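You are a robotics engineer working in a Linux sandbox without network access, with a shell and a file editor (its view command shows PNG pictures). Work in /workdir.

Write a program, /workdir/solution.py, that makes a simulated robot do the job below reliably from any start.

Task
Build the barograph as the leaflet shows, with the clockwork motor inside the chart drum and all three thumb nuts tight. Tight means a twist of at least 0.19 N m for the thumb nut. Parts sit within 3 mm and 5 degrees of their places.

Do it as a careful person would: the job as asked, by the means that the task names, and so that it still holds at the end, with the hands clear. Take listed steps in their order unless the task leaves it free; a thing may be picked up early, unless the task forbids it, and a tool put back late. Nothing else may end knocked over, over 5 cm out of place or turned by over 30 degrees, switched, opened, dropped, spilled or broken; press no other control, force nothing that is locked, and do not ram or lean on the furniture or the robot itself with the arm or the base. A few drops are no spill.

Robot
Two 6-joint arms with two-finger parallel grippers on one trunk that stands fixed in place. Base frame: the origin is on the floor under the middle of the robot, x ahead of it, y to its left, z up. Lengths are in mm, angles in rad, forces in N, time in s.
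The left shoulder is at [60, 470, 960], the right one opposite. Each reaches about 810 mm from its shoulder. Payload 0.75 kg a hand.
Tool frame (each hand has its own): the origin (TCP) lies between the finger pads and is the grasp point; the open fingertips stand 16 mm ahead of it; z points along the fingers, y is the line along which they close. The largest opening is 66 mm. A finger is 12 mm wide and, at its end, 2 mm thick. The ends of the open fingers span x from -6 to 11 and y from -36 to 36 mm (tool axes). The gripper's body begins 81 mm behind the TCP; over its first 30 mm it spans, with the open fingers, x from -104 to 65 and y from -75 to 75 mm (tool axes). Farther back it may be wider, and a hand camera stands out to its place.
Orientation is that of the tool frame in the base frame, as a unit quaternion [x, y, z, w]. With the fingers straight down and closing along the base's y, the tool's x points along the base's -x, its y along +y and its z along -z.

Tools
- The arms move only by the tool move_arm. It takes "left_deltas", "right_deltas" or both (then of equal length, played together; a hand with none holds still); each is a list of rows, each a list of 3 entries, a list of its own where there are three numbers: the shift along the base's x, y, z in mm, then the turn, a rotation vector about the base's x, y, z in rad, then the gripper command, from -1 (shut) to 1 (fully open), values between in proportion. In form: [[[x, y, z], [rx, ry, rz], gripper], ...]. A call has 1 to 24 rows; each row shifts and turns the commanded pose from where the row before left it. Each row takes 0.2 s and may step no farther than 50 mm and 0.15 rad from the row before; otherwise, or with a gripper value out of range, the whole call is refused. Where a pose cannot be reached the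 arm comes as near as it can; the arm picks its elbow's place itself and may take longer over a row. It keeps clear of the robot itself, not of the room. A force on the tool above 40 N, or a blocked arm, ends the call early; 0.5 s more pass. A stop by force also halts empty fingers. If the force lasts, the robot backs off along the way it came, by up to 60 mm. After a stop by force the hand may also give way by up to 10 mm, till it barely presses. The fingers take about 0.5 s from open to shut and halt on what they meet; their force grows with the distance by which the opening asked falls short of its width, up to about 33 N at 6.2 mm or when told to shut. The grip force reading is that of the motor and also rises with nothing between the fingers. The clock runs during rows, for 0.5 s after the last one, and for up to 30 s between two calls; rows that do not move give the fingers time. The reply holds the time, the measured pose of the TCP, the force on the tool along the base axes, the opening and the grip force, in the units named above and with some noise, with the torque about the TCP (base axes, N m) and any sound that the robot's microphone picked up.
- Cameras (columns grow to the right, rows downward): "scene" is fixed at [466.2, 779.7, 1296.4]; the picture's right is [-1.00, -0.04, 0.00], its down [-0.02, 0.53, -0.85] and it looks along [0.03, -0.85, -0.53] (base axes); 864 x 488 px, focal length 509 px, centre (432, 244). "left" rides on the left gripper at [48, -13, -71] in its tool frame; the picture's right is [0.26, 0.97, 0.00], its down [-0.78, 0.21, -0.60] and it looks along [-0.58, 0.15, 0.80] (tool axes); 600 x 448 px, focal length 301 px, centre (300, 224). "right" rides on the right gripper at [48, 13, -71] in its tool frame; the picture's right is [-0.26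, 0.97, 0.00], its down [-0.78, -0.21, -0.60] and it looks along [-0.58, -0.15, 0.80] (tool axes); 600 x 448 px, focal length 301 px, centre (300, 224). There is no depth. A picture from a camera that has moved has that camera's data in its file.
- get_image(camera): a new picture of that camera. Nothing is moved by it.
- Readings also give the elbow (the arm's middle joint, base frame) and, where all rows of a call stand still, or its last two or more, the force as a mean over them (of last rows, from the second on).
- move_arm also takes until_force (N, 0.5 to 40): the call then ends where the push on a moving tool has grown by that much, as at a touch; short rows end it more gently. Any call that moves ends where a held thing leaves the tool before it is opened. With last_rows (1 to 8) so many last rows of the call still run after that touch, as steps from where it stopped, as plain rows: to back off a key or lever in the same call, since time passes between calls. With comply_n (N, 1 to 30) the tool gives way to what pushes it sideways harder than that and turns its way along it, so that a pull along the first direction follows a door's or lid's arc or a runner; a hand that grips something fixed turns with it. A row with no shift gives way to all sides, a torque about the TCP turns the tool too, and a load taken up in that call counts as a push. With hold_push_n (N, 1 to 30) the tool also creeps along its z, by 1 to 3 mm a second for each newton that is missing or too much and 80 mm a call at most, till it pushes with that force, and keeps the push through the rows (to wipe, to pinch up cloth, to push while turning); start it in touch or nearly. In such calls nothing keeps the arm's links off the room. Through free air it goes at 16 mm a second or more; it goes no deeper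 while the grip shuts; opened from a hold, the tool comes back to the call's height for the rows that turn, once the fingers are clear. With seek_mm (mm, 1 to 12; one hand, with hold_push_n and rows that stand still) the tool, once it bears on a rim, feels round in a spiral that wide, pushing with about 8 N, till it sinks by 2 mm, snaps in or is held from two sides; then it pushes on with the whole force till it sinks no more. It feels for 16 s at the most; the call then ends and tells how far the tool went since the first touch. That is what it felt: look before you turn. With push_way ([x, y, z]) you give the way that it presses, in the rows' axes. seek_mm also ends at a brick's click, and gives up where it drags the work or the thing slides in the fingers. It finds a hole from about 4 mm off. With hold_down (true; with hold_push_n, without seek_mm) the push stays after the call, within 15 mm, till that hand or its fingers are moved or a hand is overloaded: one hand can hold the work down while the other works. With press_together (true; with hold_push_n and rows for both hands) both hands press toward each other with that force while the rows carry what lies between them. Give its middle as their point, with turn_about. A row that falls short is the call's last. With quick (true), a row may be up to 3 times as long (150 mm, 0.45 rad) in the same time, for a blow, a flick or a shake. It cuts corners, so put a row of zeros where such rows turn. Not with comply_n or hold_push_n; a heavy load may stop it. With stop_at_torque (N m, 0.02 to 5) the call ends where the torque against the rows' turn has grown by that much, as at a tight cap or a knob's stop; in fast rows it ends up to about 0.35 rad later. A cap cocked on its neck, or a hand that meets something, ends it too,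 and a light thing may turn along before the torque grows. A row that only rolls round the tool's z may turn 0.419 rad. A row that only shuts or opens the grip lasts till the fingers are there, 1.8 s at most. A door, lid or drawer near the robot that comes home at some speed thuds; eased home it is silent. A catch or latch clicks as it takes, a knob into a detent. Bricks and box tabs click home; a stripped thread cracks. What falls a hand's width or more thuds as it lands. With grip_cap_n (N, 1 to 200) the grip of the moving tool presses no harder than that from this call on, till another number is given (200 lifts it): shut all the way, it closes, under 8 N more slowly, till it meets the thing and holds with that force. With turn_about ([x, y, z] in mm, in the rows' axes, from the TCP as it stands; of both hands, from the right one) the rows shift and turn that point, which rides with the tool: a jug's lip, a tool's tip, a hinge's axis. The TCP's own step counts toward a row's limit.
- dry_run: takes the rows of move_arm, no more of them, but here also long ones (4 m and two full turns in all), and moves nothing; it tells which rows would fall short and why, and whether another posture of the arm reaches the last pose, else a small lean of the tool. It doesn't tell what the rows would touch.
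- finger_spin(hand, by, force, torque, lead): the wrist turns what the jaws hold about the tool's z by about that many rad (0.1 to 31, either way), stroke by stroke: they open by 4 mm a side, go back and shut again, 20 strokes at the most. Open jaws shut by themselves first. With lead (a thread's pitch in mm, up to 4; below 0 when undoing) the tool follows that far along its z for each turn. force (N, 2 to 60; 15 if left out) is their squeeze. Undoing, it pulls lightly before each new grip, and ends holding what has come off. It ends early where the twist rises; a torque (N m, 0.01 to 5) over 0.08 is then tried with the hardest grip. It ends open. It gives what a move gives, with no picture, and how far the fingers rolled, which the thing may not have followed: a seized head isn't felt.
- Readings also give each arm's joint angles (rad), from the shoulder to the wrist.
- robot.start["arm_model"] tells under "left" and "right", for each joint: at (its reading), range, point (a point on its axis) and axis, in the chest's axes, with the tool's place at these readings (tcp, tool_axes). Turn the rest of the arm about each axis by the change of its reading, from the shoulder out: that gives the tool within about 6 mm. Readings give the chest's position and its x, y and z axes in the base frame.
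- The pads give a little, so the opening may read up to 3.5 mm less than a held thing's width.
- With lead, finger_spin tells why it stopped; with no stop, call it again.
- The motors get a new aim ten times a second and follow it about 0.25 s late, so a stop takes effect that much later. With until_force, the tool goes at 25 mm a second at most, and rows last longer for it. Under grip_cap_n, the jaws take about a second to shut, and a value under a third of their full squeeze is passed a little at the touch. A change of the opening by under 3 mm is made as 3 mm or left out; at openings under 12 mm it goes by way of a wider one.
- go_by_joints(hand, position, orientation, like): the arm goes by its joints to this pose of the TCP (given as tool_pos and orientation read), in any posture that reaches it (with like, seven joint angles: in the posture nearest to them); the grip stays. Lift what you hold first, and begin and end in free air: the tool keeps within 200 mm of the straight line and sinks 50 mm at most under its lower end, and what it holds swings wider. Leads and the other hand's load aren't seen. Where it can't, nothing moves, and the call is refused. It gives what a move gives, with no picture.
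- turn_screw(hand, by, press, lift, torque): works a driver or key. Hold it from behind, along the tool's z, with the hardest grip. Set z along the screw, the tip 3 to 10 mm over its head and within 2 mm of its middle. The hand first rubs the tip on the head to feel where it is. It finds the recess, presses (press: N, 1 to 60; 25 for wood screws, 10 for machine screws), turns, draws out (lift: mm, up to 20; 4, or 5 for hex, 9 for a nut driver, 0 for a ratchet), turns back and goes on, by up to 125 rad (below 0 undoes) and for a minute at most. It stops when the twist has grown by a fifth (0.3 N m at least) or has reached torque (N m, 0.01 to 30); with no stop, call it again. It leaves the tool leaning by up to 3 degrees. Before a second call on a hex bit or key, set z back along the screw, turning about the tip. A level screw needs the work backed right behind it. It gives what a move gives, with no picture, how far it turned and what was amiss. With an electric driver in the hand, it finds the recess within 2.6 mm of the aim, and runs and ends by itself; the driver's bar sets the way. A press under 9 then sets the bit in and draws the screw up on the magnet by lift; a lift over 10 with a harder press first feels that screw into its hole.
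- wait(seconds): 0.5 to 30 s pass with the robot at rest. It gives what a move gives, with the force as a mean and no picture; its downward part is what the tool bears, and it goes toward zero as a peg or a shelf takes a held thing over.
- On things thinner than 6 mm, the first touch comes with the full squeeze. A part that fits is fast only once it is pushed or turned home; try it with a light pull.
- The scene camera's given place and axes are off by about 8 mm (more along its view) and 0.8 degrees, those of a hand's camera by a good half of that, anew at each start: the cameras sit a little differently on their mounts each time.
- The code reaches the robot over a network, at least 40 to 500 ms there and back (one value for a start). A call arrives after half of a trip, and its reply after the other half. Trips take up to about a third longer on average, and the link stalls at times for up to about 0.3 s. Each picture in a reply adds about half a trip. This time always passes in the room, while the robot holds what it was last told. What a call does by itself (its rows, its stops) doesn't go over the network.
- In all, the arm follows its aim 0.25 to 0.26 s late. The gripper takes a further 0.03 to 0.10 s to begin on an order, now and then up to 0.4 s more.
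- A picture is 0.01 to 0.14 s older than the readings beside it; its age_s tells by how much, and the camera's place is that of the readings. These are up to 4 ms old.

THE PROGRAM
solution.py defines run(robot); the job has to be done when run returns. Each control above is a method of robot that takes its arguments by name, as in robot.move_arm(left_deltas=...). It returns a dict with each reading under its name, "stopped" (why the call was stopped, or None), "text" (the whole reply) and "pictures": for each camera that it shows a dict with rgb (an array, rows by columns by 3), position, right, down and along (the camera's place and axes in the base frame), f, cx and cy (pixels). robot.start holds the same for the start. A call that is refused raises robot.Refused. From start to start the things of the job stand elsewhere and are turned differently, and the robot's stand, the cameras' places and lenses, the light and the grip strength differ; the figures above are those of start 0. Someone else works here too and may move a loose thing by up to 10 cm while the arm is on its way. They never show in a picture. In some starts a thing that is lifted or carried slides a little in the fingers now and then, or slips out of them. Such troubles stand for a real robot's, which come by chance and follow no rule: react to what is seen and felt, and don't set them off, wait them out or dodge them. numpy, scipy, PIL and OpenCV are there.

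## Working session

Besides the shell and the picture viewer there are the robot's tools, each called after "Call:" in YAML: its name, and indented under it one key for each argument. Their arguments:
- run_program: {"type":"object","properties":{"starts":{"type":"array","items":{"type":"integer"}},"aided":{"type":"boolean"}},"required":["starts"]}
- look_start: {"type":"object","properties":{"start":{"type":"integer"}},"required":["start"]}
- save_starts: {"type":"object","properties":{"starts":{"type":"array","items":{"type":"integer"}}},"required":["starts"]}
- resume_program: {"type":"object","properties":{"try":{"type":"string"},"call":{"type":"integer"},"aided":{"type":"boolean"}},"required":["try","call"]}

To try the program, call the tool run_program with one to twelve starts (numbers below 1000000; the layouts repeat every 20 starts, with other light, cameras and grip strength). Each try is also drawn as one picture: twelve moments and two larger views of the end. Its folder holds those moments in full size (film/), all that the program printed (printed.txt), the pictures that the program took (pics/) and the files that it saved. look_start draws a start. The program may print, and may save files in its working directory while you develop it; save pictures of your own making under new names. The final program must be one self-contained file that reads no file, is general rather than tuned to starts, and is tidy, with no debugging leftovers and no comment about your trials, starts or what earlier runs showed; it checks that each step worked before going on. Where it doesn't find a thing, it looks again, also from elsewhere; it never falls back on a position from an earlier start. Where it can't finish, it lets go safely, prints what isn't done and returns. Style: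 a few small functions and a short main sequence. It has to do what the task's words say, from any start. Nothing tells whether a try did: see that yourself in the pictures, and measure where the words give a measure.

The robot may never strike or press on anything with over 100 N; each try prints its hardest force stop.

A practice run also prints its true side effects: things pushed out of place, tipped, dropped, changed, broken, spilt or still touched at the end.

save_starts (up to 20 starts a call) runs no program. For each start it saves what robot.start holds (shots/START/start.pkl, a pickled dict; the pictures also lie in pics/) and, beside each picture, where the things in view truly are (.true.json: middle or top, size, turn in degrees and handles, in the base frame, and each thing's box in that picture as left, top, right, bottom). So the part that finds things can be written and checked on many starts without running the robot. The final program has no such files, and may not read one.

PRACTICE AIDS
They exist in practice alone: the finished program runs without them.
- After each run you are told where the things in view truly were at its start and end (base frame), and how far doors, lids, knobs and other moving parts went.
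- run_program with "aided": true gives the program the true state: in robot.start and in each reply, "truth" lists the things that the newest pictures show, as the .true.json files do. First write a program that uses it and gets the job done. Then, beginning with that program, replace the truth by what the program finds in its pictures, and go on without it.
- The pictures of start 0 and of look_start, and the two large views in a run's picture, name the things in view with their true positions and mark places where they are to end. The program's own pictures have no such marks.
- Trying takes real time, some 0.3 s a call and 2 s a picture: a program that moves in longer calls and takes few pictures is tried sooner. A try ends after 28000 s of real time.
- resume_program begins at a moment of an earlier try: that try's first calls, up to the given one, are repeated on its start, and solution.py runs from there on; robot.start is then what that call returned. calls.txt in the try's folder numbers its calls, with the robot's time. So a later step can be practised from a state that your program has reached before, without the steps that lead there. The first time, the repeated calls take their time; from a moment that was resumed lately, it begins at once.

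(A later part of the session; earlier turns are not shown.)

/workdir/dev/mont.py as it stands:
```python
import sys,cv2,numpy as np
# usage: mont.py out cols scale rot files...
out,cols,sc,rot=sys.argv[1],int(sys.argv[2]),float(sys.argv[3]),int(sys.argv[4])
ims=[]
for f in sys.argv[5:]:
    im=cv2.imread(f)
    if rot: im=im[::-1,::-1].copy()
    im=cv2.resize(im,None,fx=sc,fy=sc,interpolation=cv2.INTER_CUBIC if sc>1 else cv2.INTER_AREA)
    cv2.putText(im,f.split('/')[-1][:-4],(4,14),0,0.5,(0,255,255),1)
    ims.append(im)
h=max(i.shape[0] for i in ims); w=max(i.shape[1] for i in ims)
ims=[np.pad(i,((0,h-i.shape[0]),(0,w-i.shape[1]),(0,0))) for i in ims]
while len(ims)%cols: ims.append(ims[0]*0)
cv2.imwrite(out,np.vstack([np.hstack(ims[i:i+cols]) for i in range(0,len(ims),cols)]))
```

View /tmp/m.png

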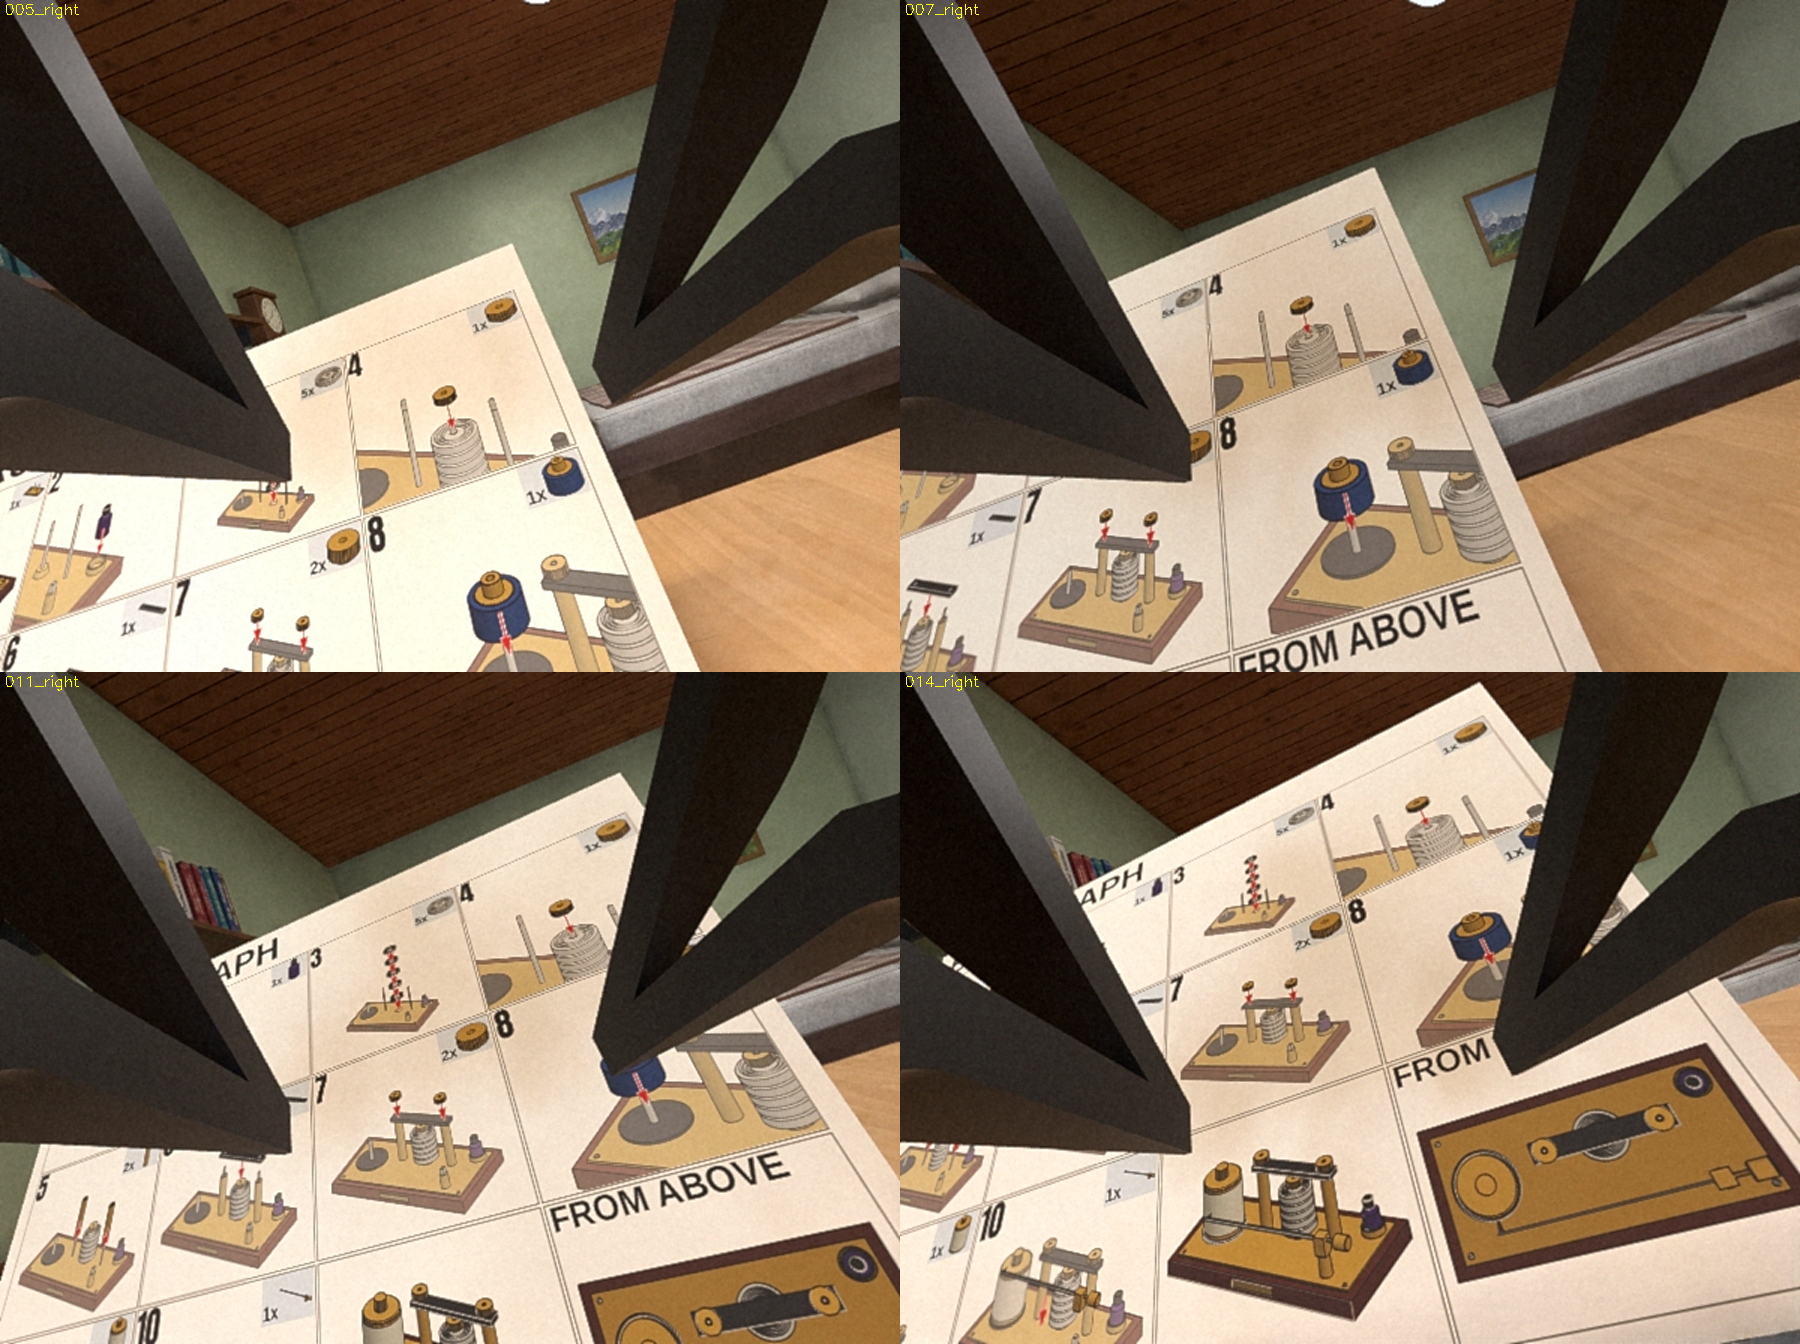

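View /tmp/m2.png

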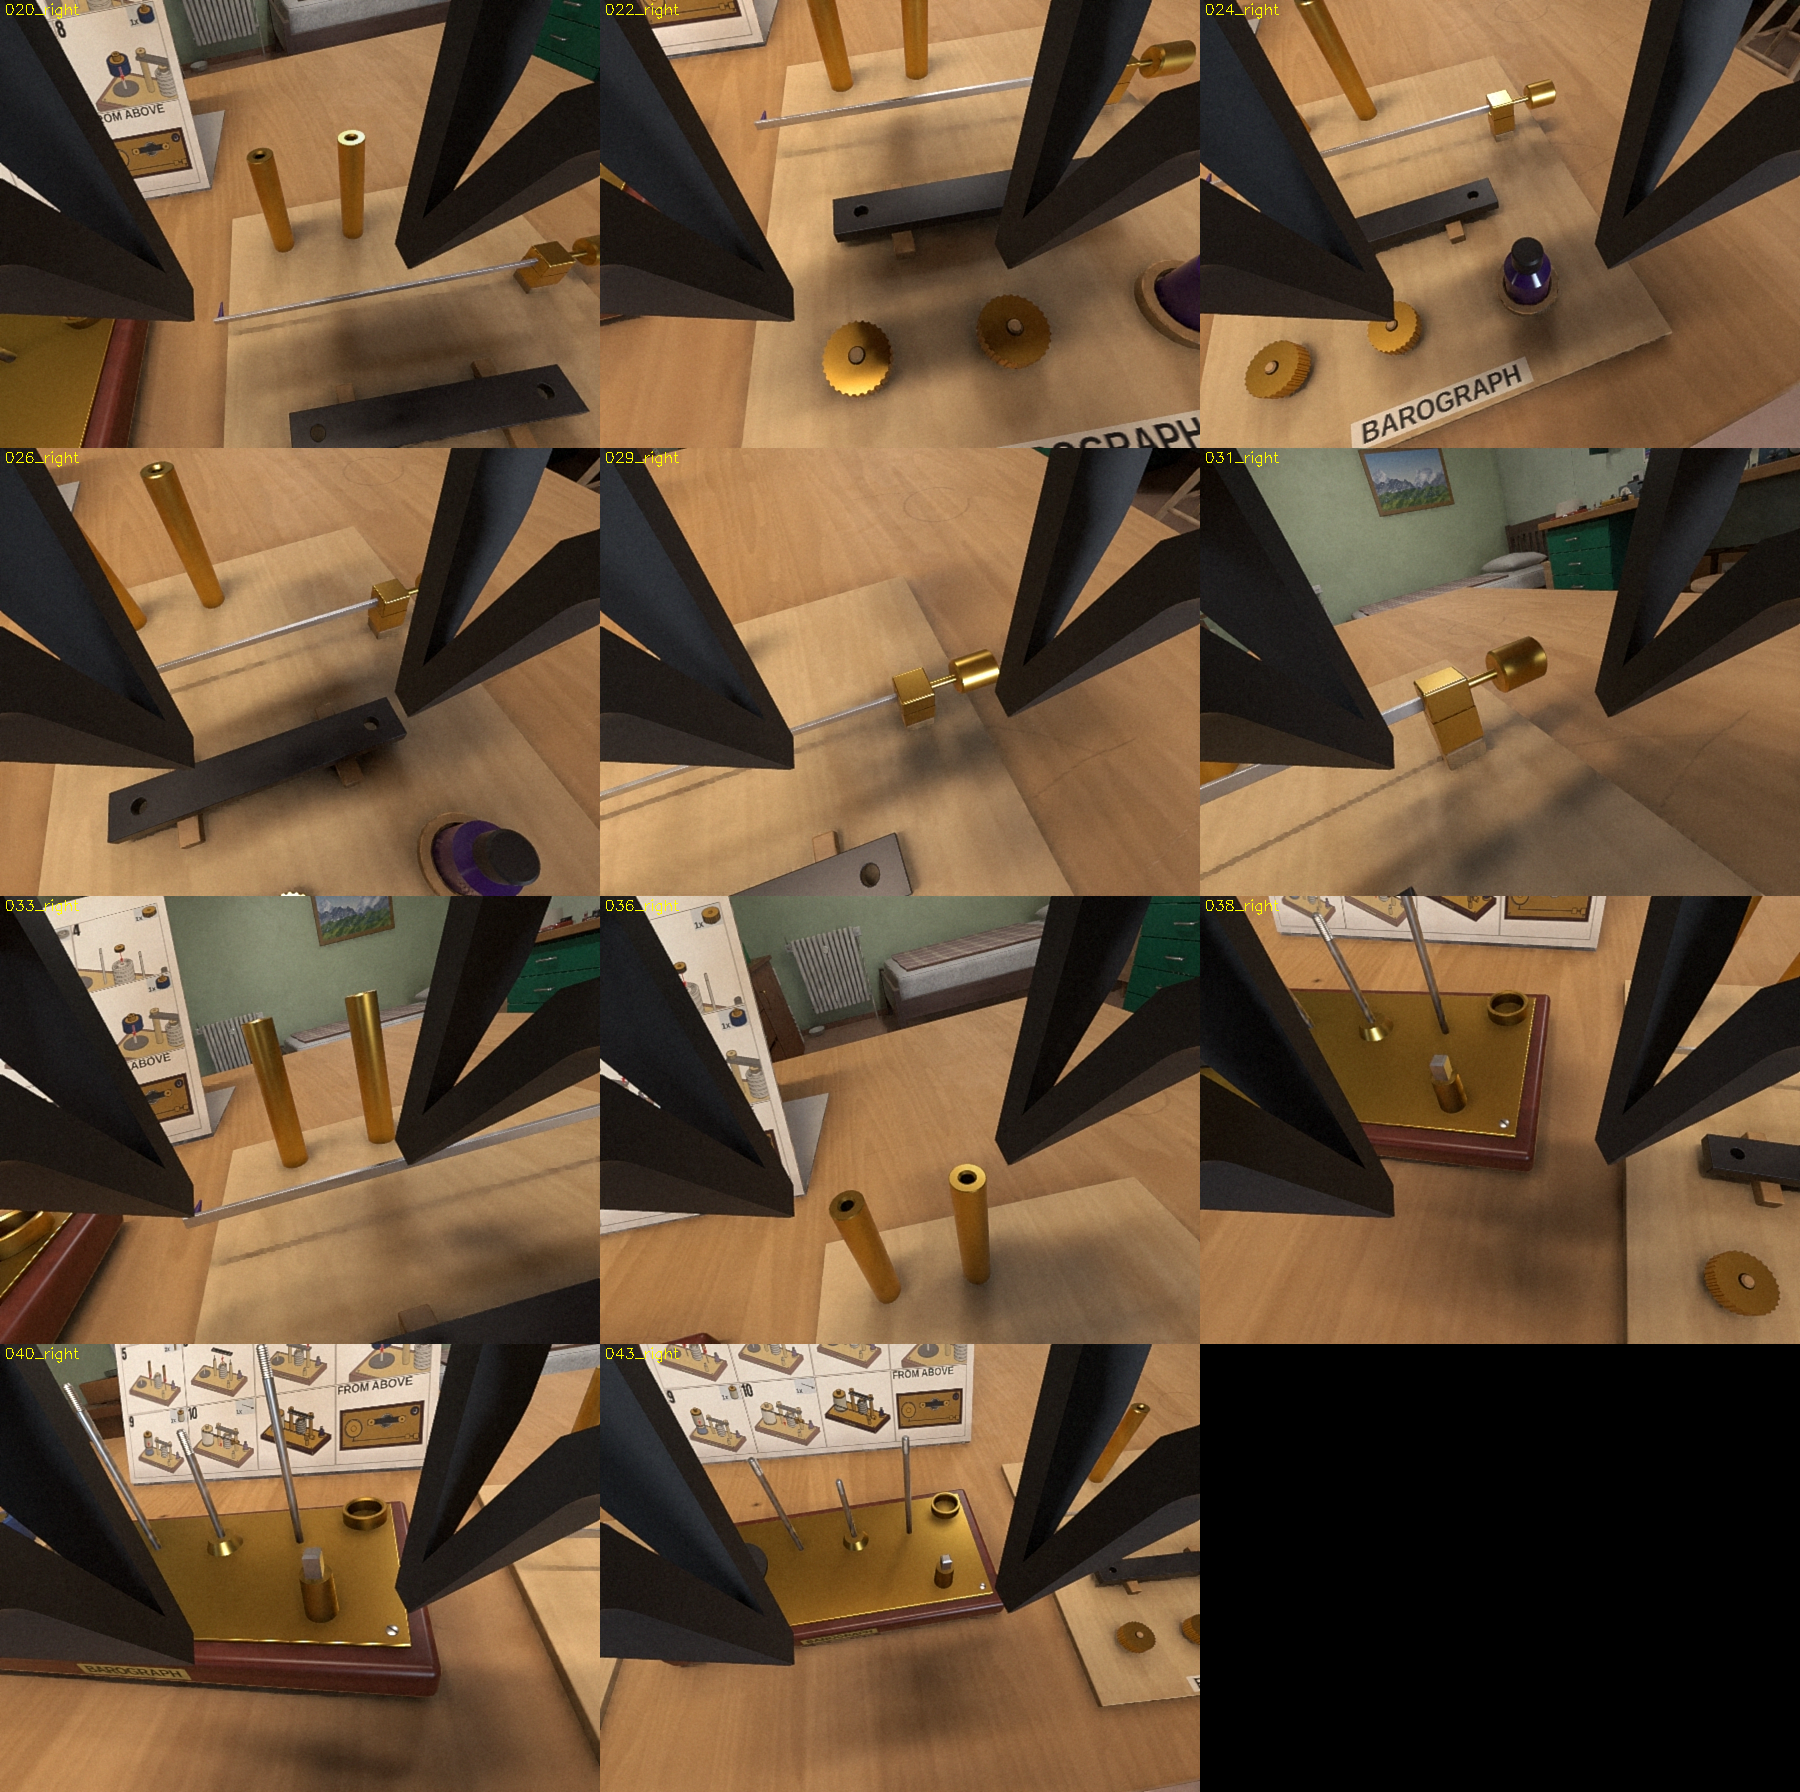

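```bash
cd /workdir; python3 dev/mont.py /tmp/m.png 3 1 1 $(sed -n '20p;24,30p' /tmp/l.txt);  python3 dev/mont.py /tmp/m2.png 3 1 1 $(sed -n '32,39p' /tmp/l.txt)
```

```text
(no output)
```

View /tmp/m.png

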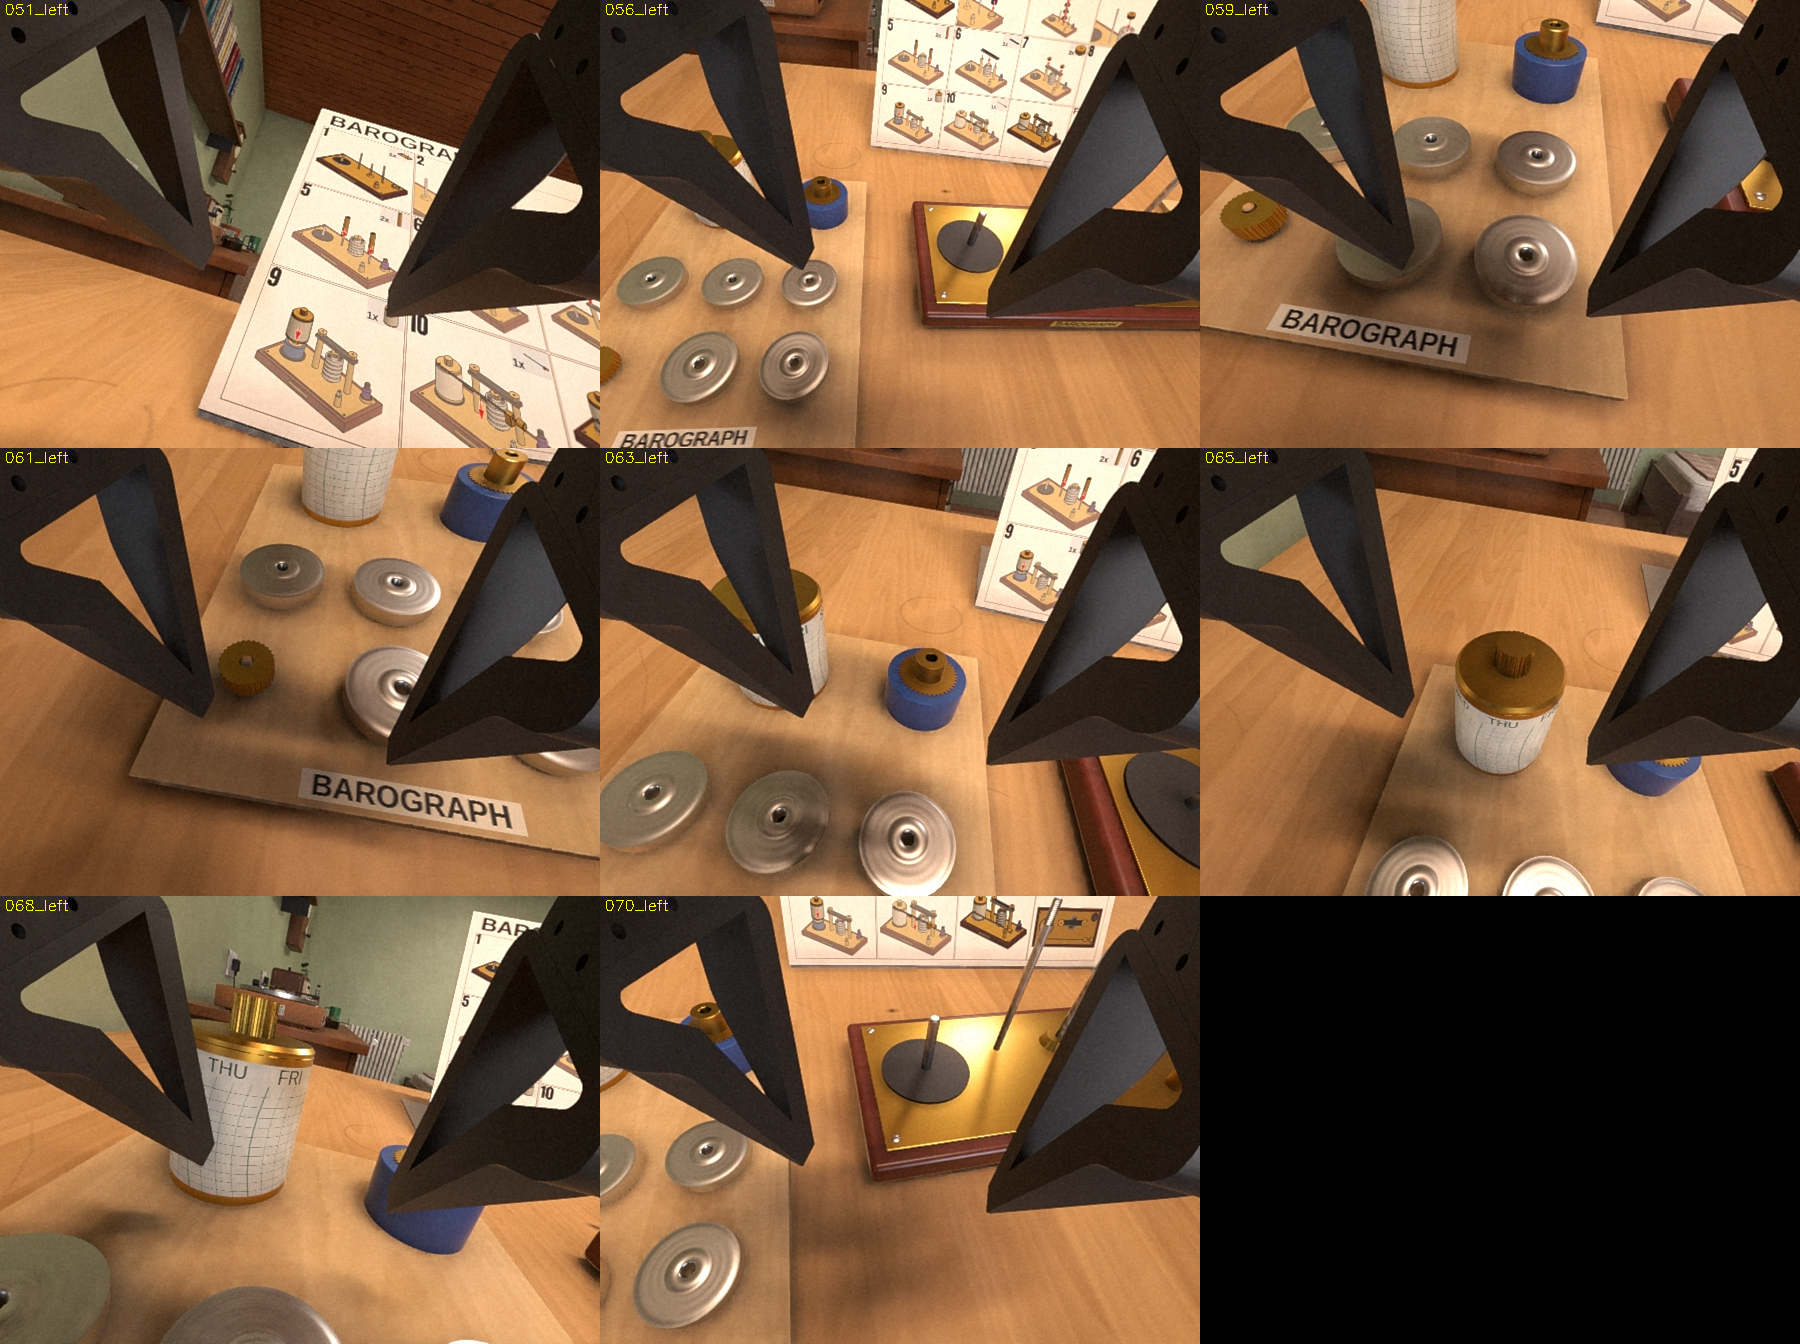

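View /tmp/m2.png

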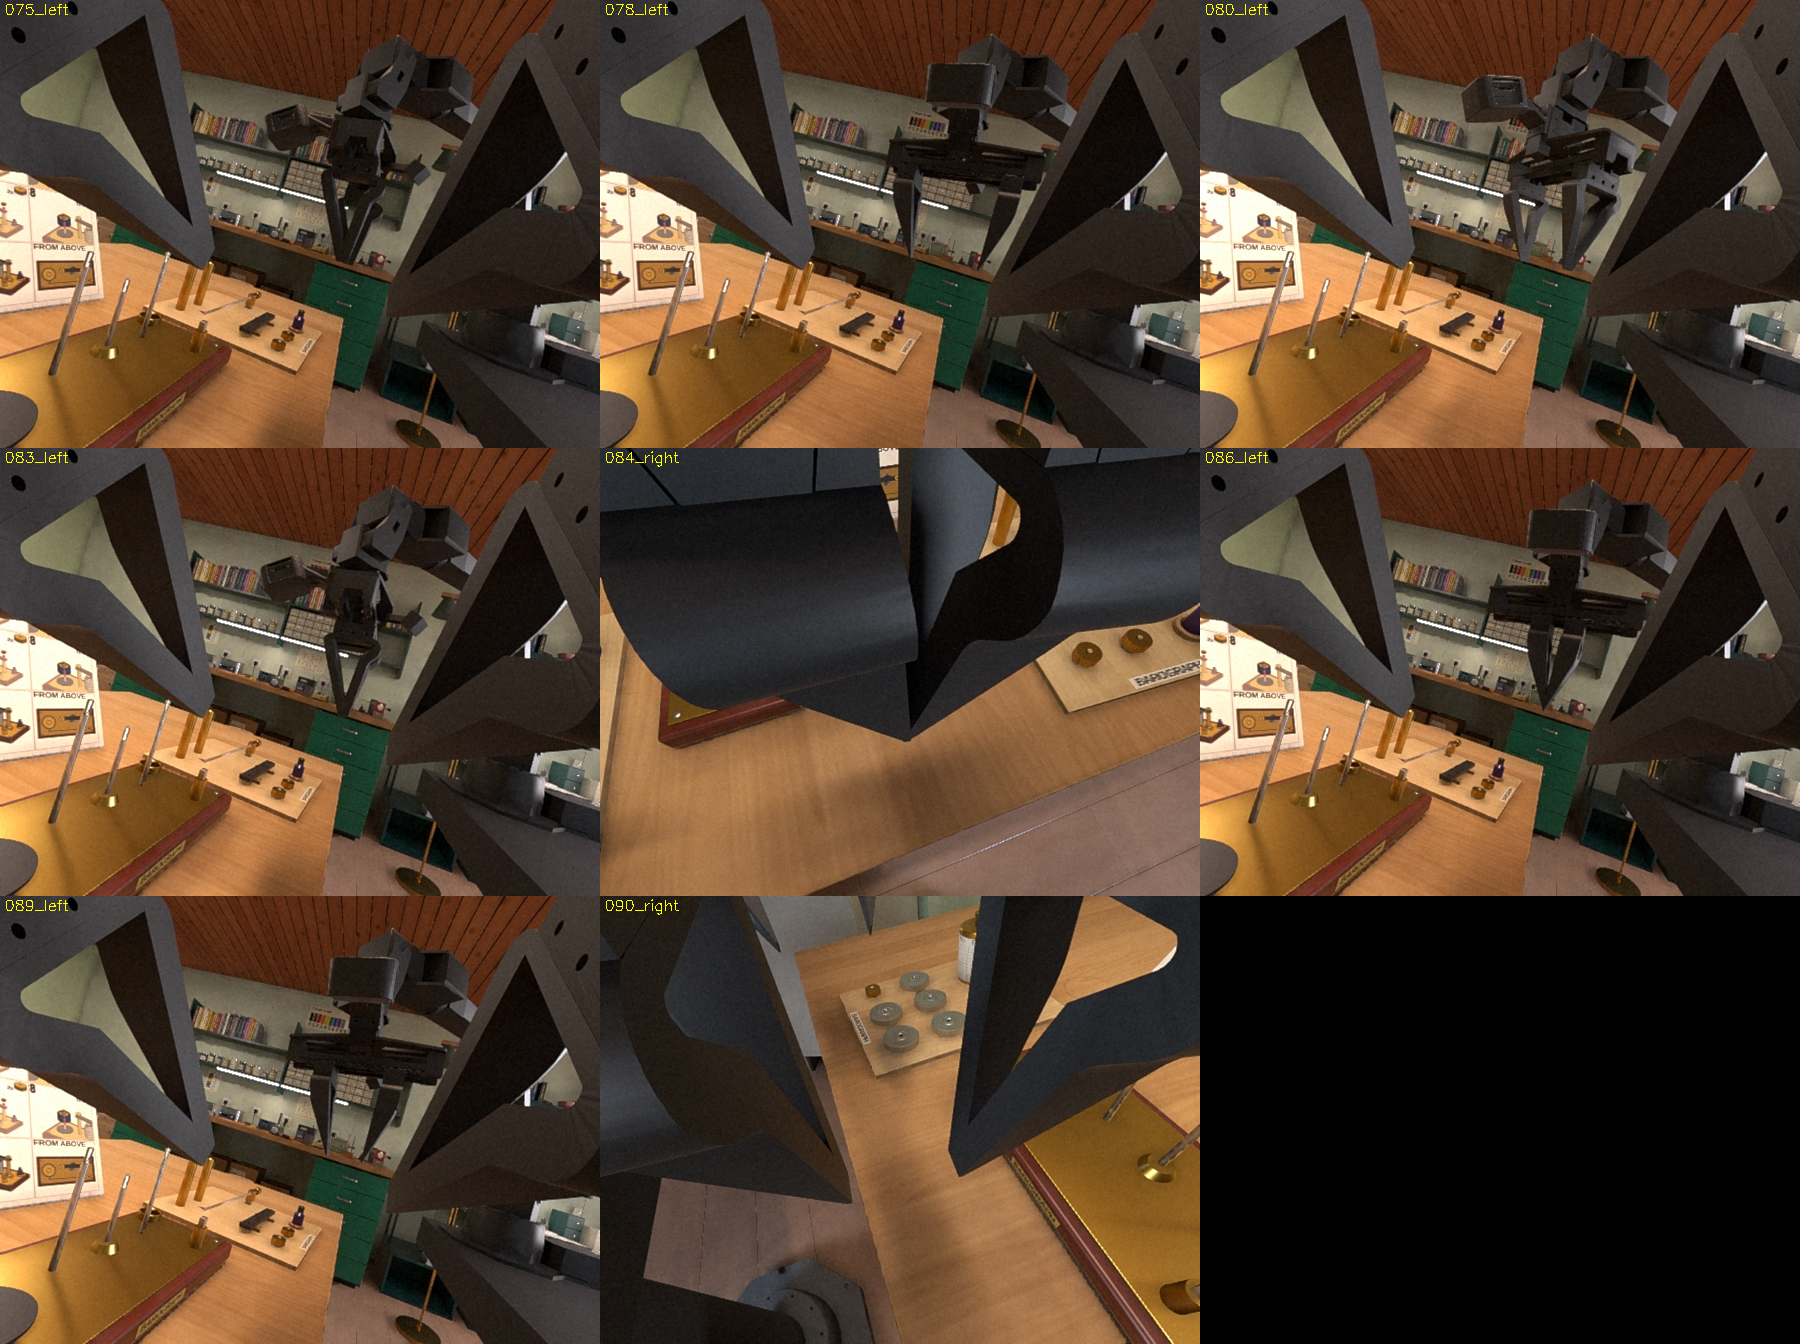

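```bash
cd /workdir; cat > dev/zoom.py <<'E'
import sys,cv2,numpy as np
def zoom(im,x0,y0,x1,y1,s,grid=20):
    c=cv2.resize(im[y0:y1,x0:x1],None,fx=s,fy=s,interpolation=cv2.INTER_CUBIC)
    for x in range((x0//grid+1)*grid,x1,grid):
        X=int((x-x0+.5)*s); cv2.line(c,(X,0),(X,8),(0,255,255),1); cv2.putText(c,str(x),(X-12,20),0,0.35,(0,255,255),1)
        for y in range((y0//grid+1)*grid,y1,grid): cv2.circle(c,(X,int((y-y0+.5)*s)),1,(255,255,0),-1)
    for y in range((y0//grid+1)*grid,y1,grid):
        Y=int((y-y0+.5)*s); cv2.line(c,(0,Y),(8,Y),(0,255,255),1); cv2.putText(c,str(y),(10,Y+4),0,0.35,(0,255,255),1)
    return c
if __name__=='__main__':
    im=cv2.imread(sys.argv[2])[::-1,::-1].copy()
    cv2.imwrite(sys.argv[1],zoom(im,*map(int,sys.argv[3:8])))
E
python3 - <<'E'
import cv2,numpy as np
im=cv2.imread('runs/004_start0/pics/014_right.png')[::-1,::-1].copy()
# corners of the plan, from the 1.5x montage
src=(np.array([[1417,1131],[1706,1044],[1803,1193],[1459,1282]])-[900,672]+.5)/1.5-.5
H=cv2.getPerspectiveTransform(src.astype('f4'),(np.array([[0,0],[320,0],[320,156],[0,156]])*4).astype('f4'))
w=cv2.warpPerspective(im,H,(1280,624),flags=cv2.INTER_CUBIC)
for x in range(-160,161,20):
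    for y in range(-60,61,20): cv2.circle(w,((x+160)*4,(78-y)*4),2,(255,255,0),-1)
    cv2.putText(w,str(x),((x+160)*4-10,20),0,.5,(0,255,255),1)
for y in range(-60,61,20): cv2.putText(w,str(y),(4,(78-y)*4),0,.5,(0,255,255),1)
cv2.imwrite('/tmp/m.png',w)
E
python3 dev/zoom.py /tmp/m2.png runs/004_start0/pics/040_right.png 40 0 460 360 3
```

```text
(no output)
```

View /tmp/m.png

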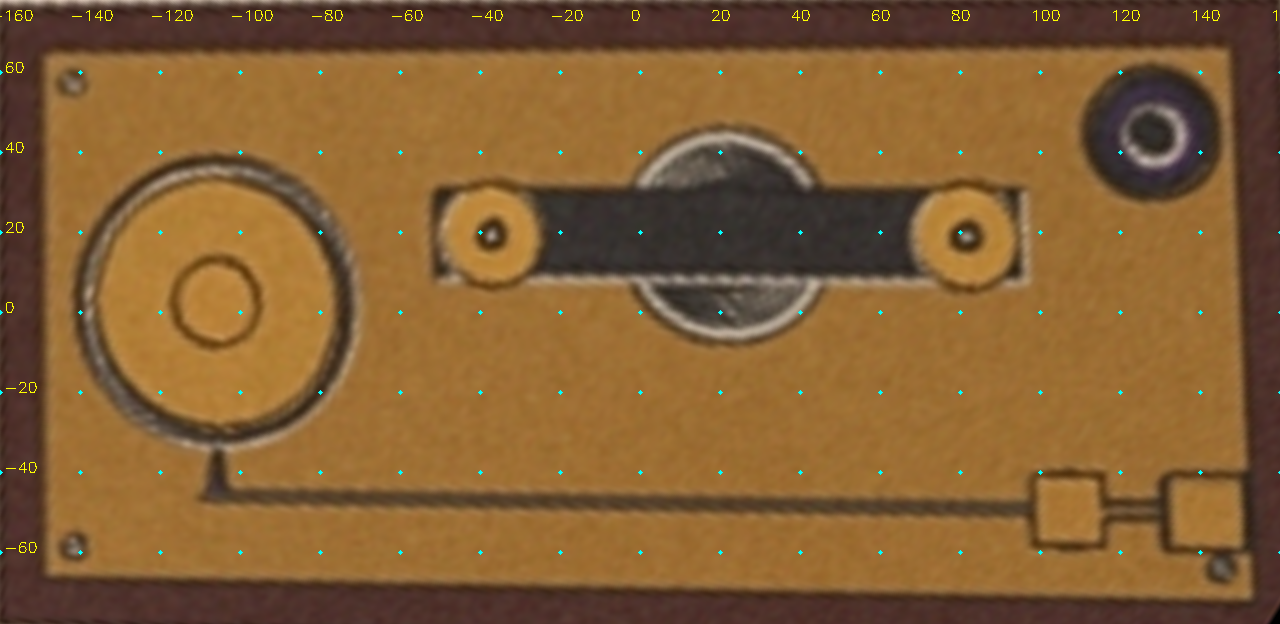

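View /tmp/m2.png

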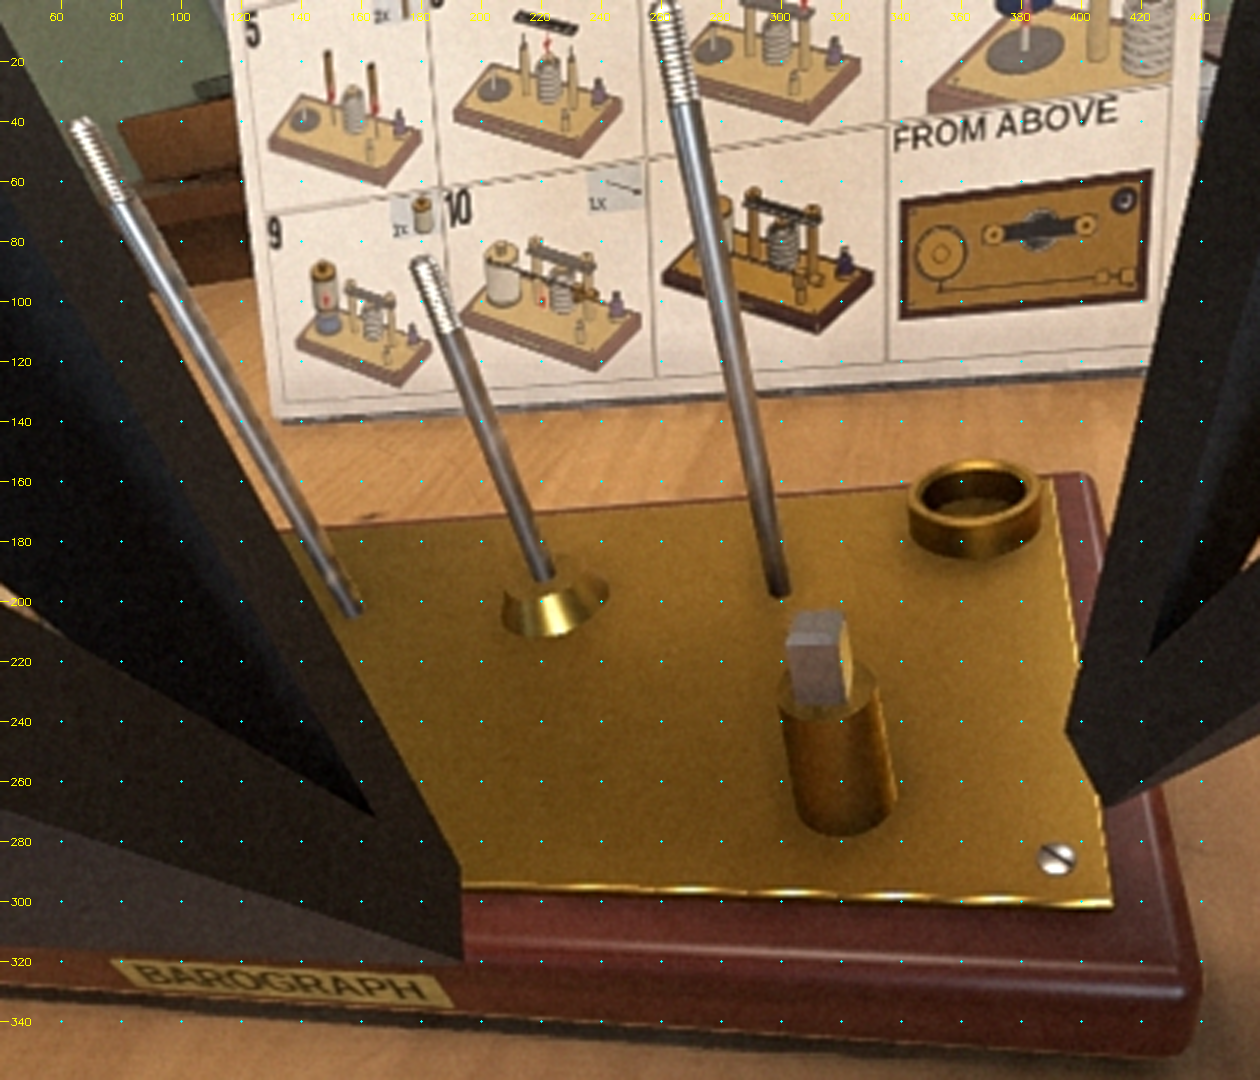

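```bash
cd /workdir; cat > dev/fit0.py <<'E'
import sys; sys.path.insert(0,'/workdir/dev')
from kin import *
from scipy.optimize import least_squares
from scipy.ndimage import map_coordinates, gaussian_filter
np.set_printoptions(precision=2,suppress=True,linewidth=200)
F,CX,CY=301.,299.5,223.5
def campose(pic):
    R=np.array([pic['right'],pic['down'],pic['along']]).T
    return np.array(pic['position'],float), Rot.from_matrix(R).as_matrix()
def proj(c,R,P):
    X=(np.asarray(P,float)-c)@R
    return np.stack([CX+F*X[...,0]/X[...,2],CY+F*X[...,1]/X[...,2]],-1)
def flip(uv): return np.array([599,447])-np.asarray(uv,float)
def pics(run): return [e for e in pickle.load(open(run+'/log.pkl','rb')) if e['kind']=='pic']
E
cat > /tmp/d.py <<'E'
from fit0 import *
from zoom import zoom
P=pics('runs/004_start0')
def W(u,v,z): return np.array([592+v,-50-u,z])
pts=[W(u,v,766) for u in(-150,150) for v in (-68,68)]+[W(-105,0,766),W(-105,0,810),W(-38,20,766),W(-38,20,884),W(22,20,766),W(22,20,852),W(82,20,766),W(82,20,884),W(128,46,776),W(107,-48,815)]+[W(u,v,762) for u in(-143,143) for v in (-61,61)]
out=[]
for i in [14,15,16,23,29,31]:
    e=P[i]; c,R=campose(e['pic']); im=e['pic']['rgb'][::-1,::-1,::-1].copy()
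    im=zoom(im,0,0,600,448,1,grid=50)
    for uv in flip(proj(c,R,pts)): cv2.circle(im,tuple(int(x) for x in uv),3,(0,255,0),1)
    out.append(im)
cv2.imwrite('/tmp/m.png',np.vstack([np.hstack(out[:3]),np.hstack(out[3:])]))
E
PYTHONPATH=dev python3 /tmp/d.py
```

```text
Traceback (most recent call last):
  File "/tmp/d.py", line 1, in <module>
    from fit0 import *
  File "/workdir/dev/fit0.py", line 2, in <module>
    from kin import *
  File "/workdir/dev/kin.py", line 1, in <module>
    import numpy as np, cv2, pickle
ModuleNotFoundError: No module named 'cv2'
```

View /tmp/m.png

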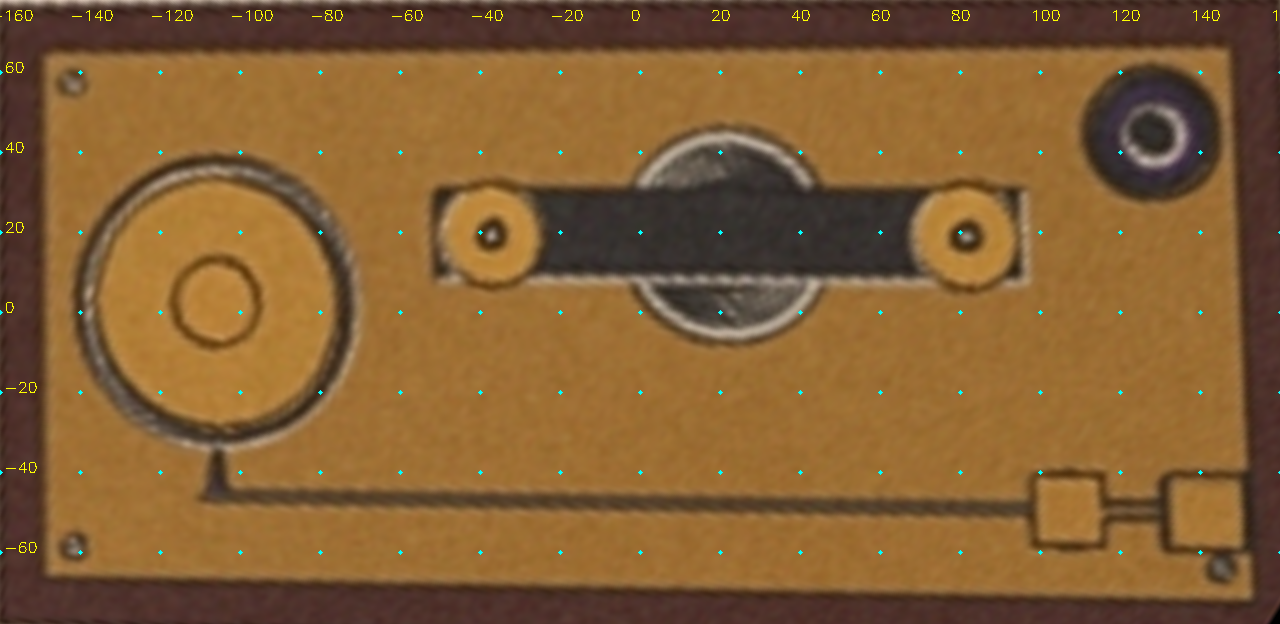

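```bash
cd /workdir; echo $PYTHONPATH; cp /tmp/d.py dev/t.py; python3 dev/t.py
```

```text
(no output)
```

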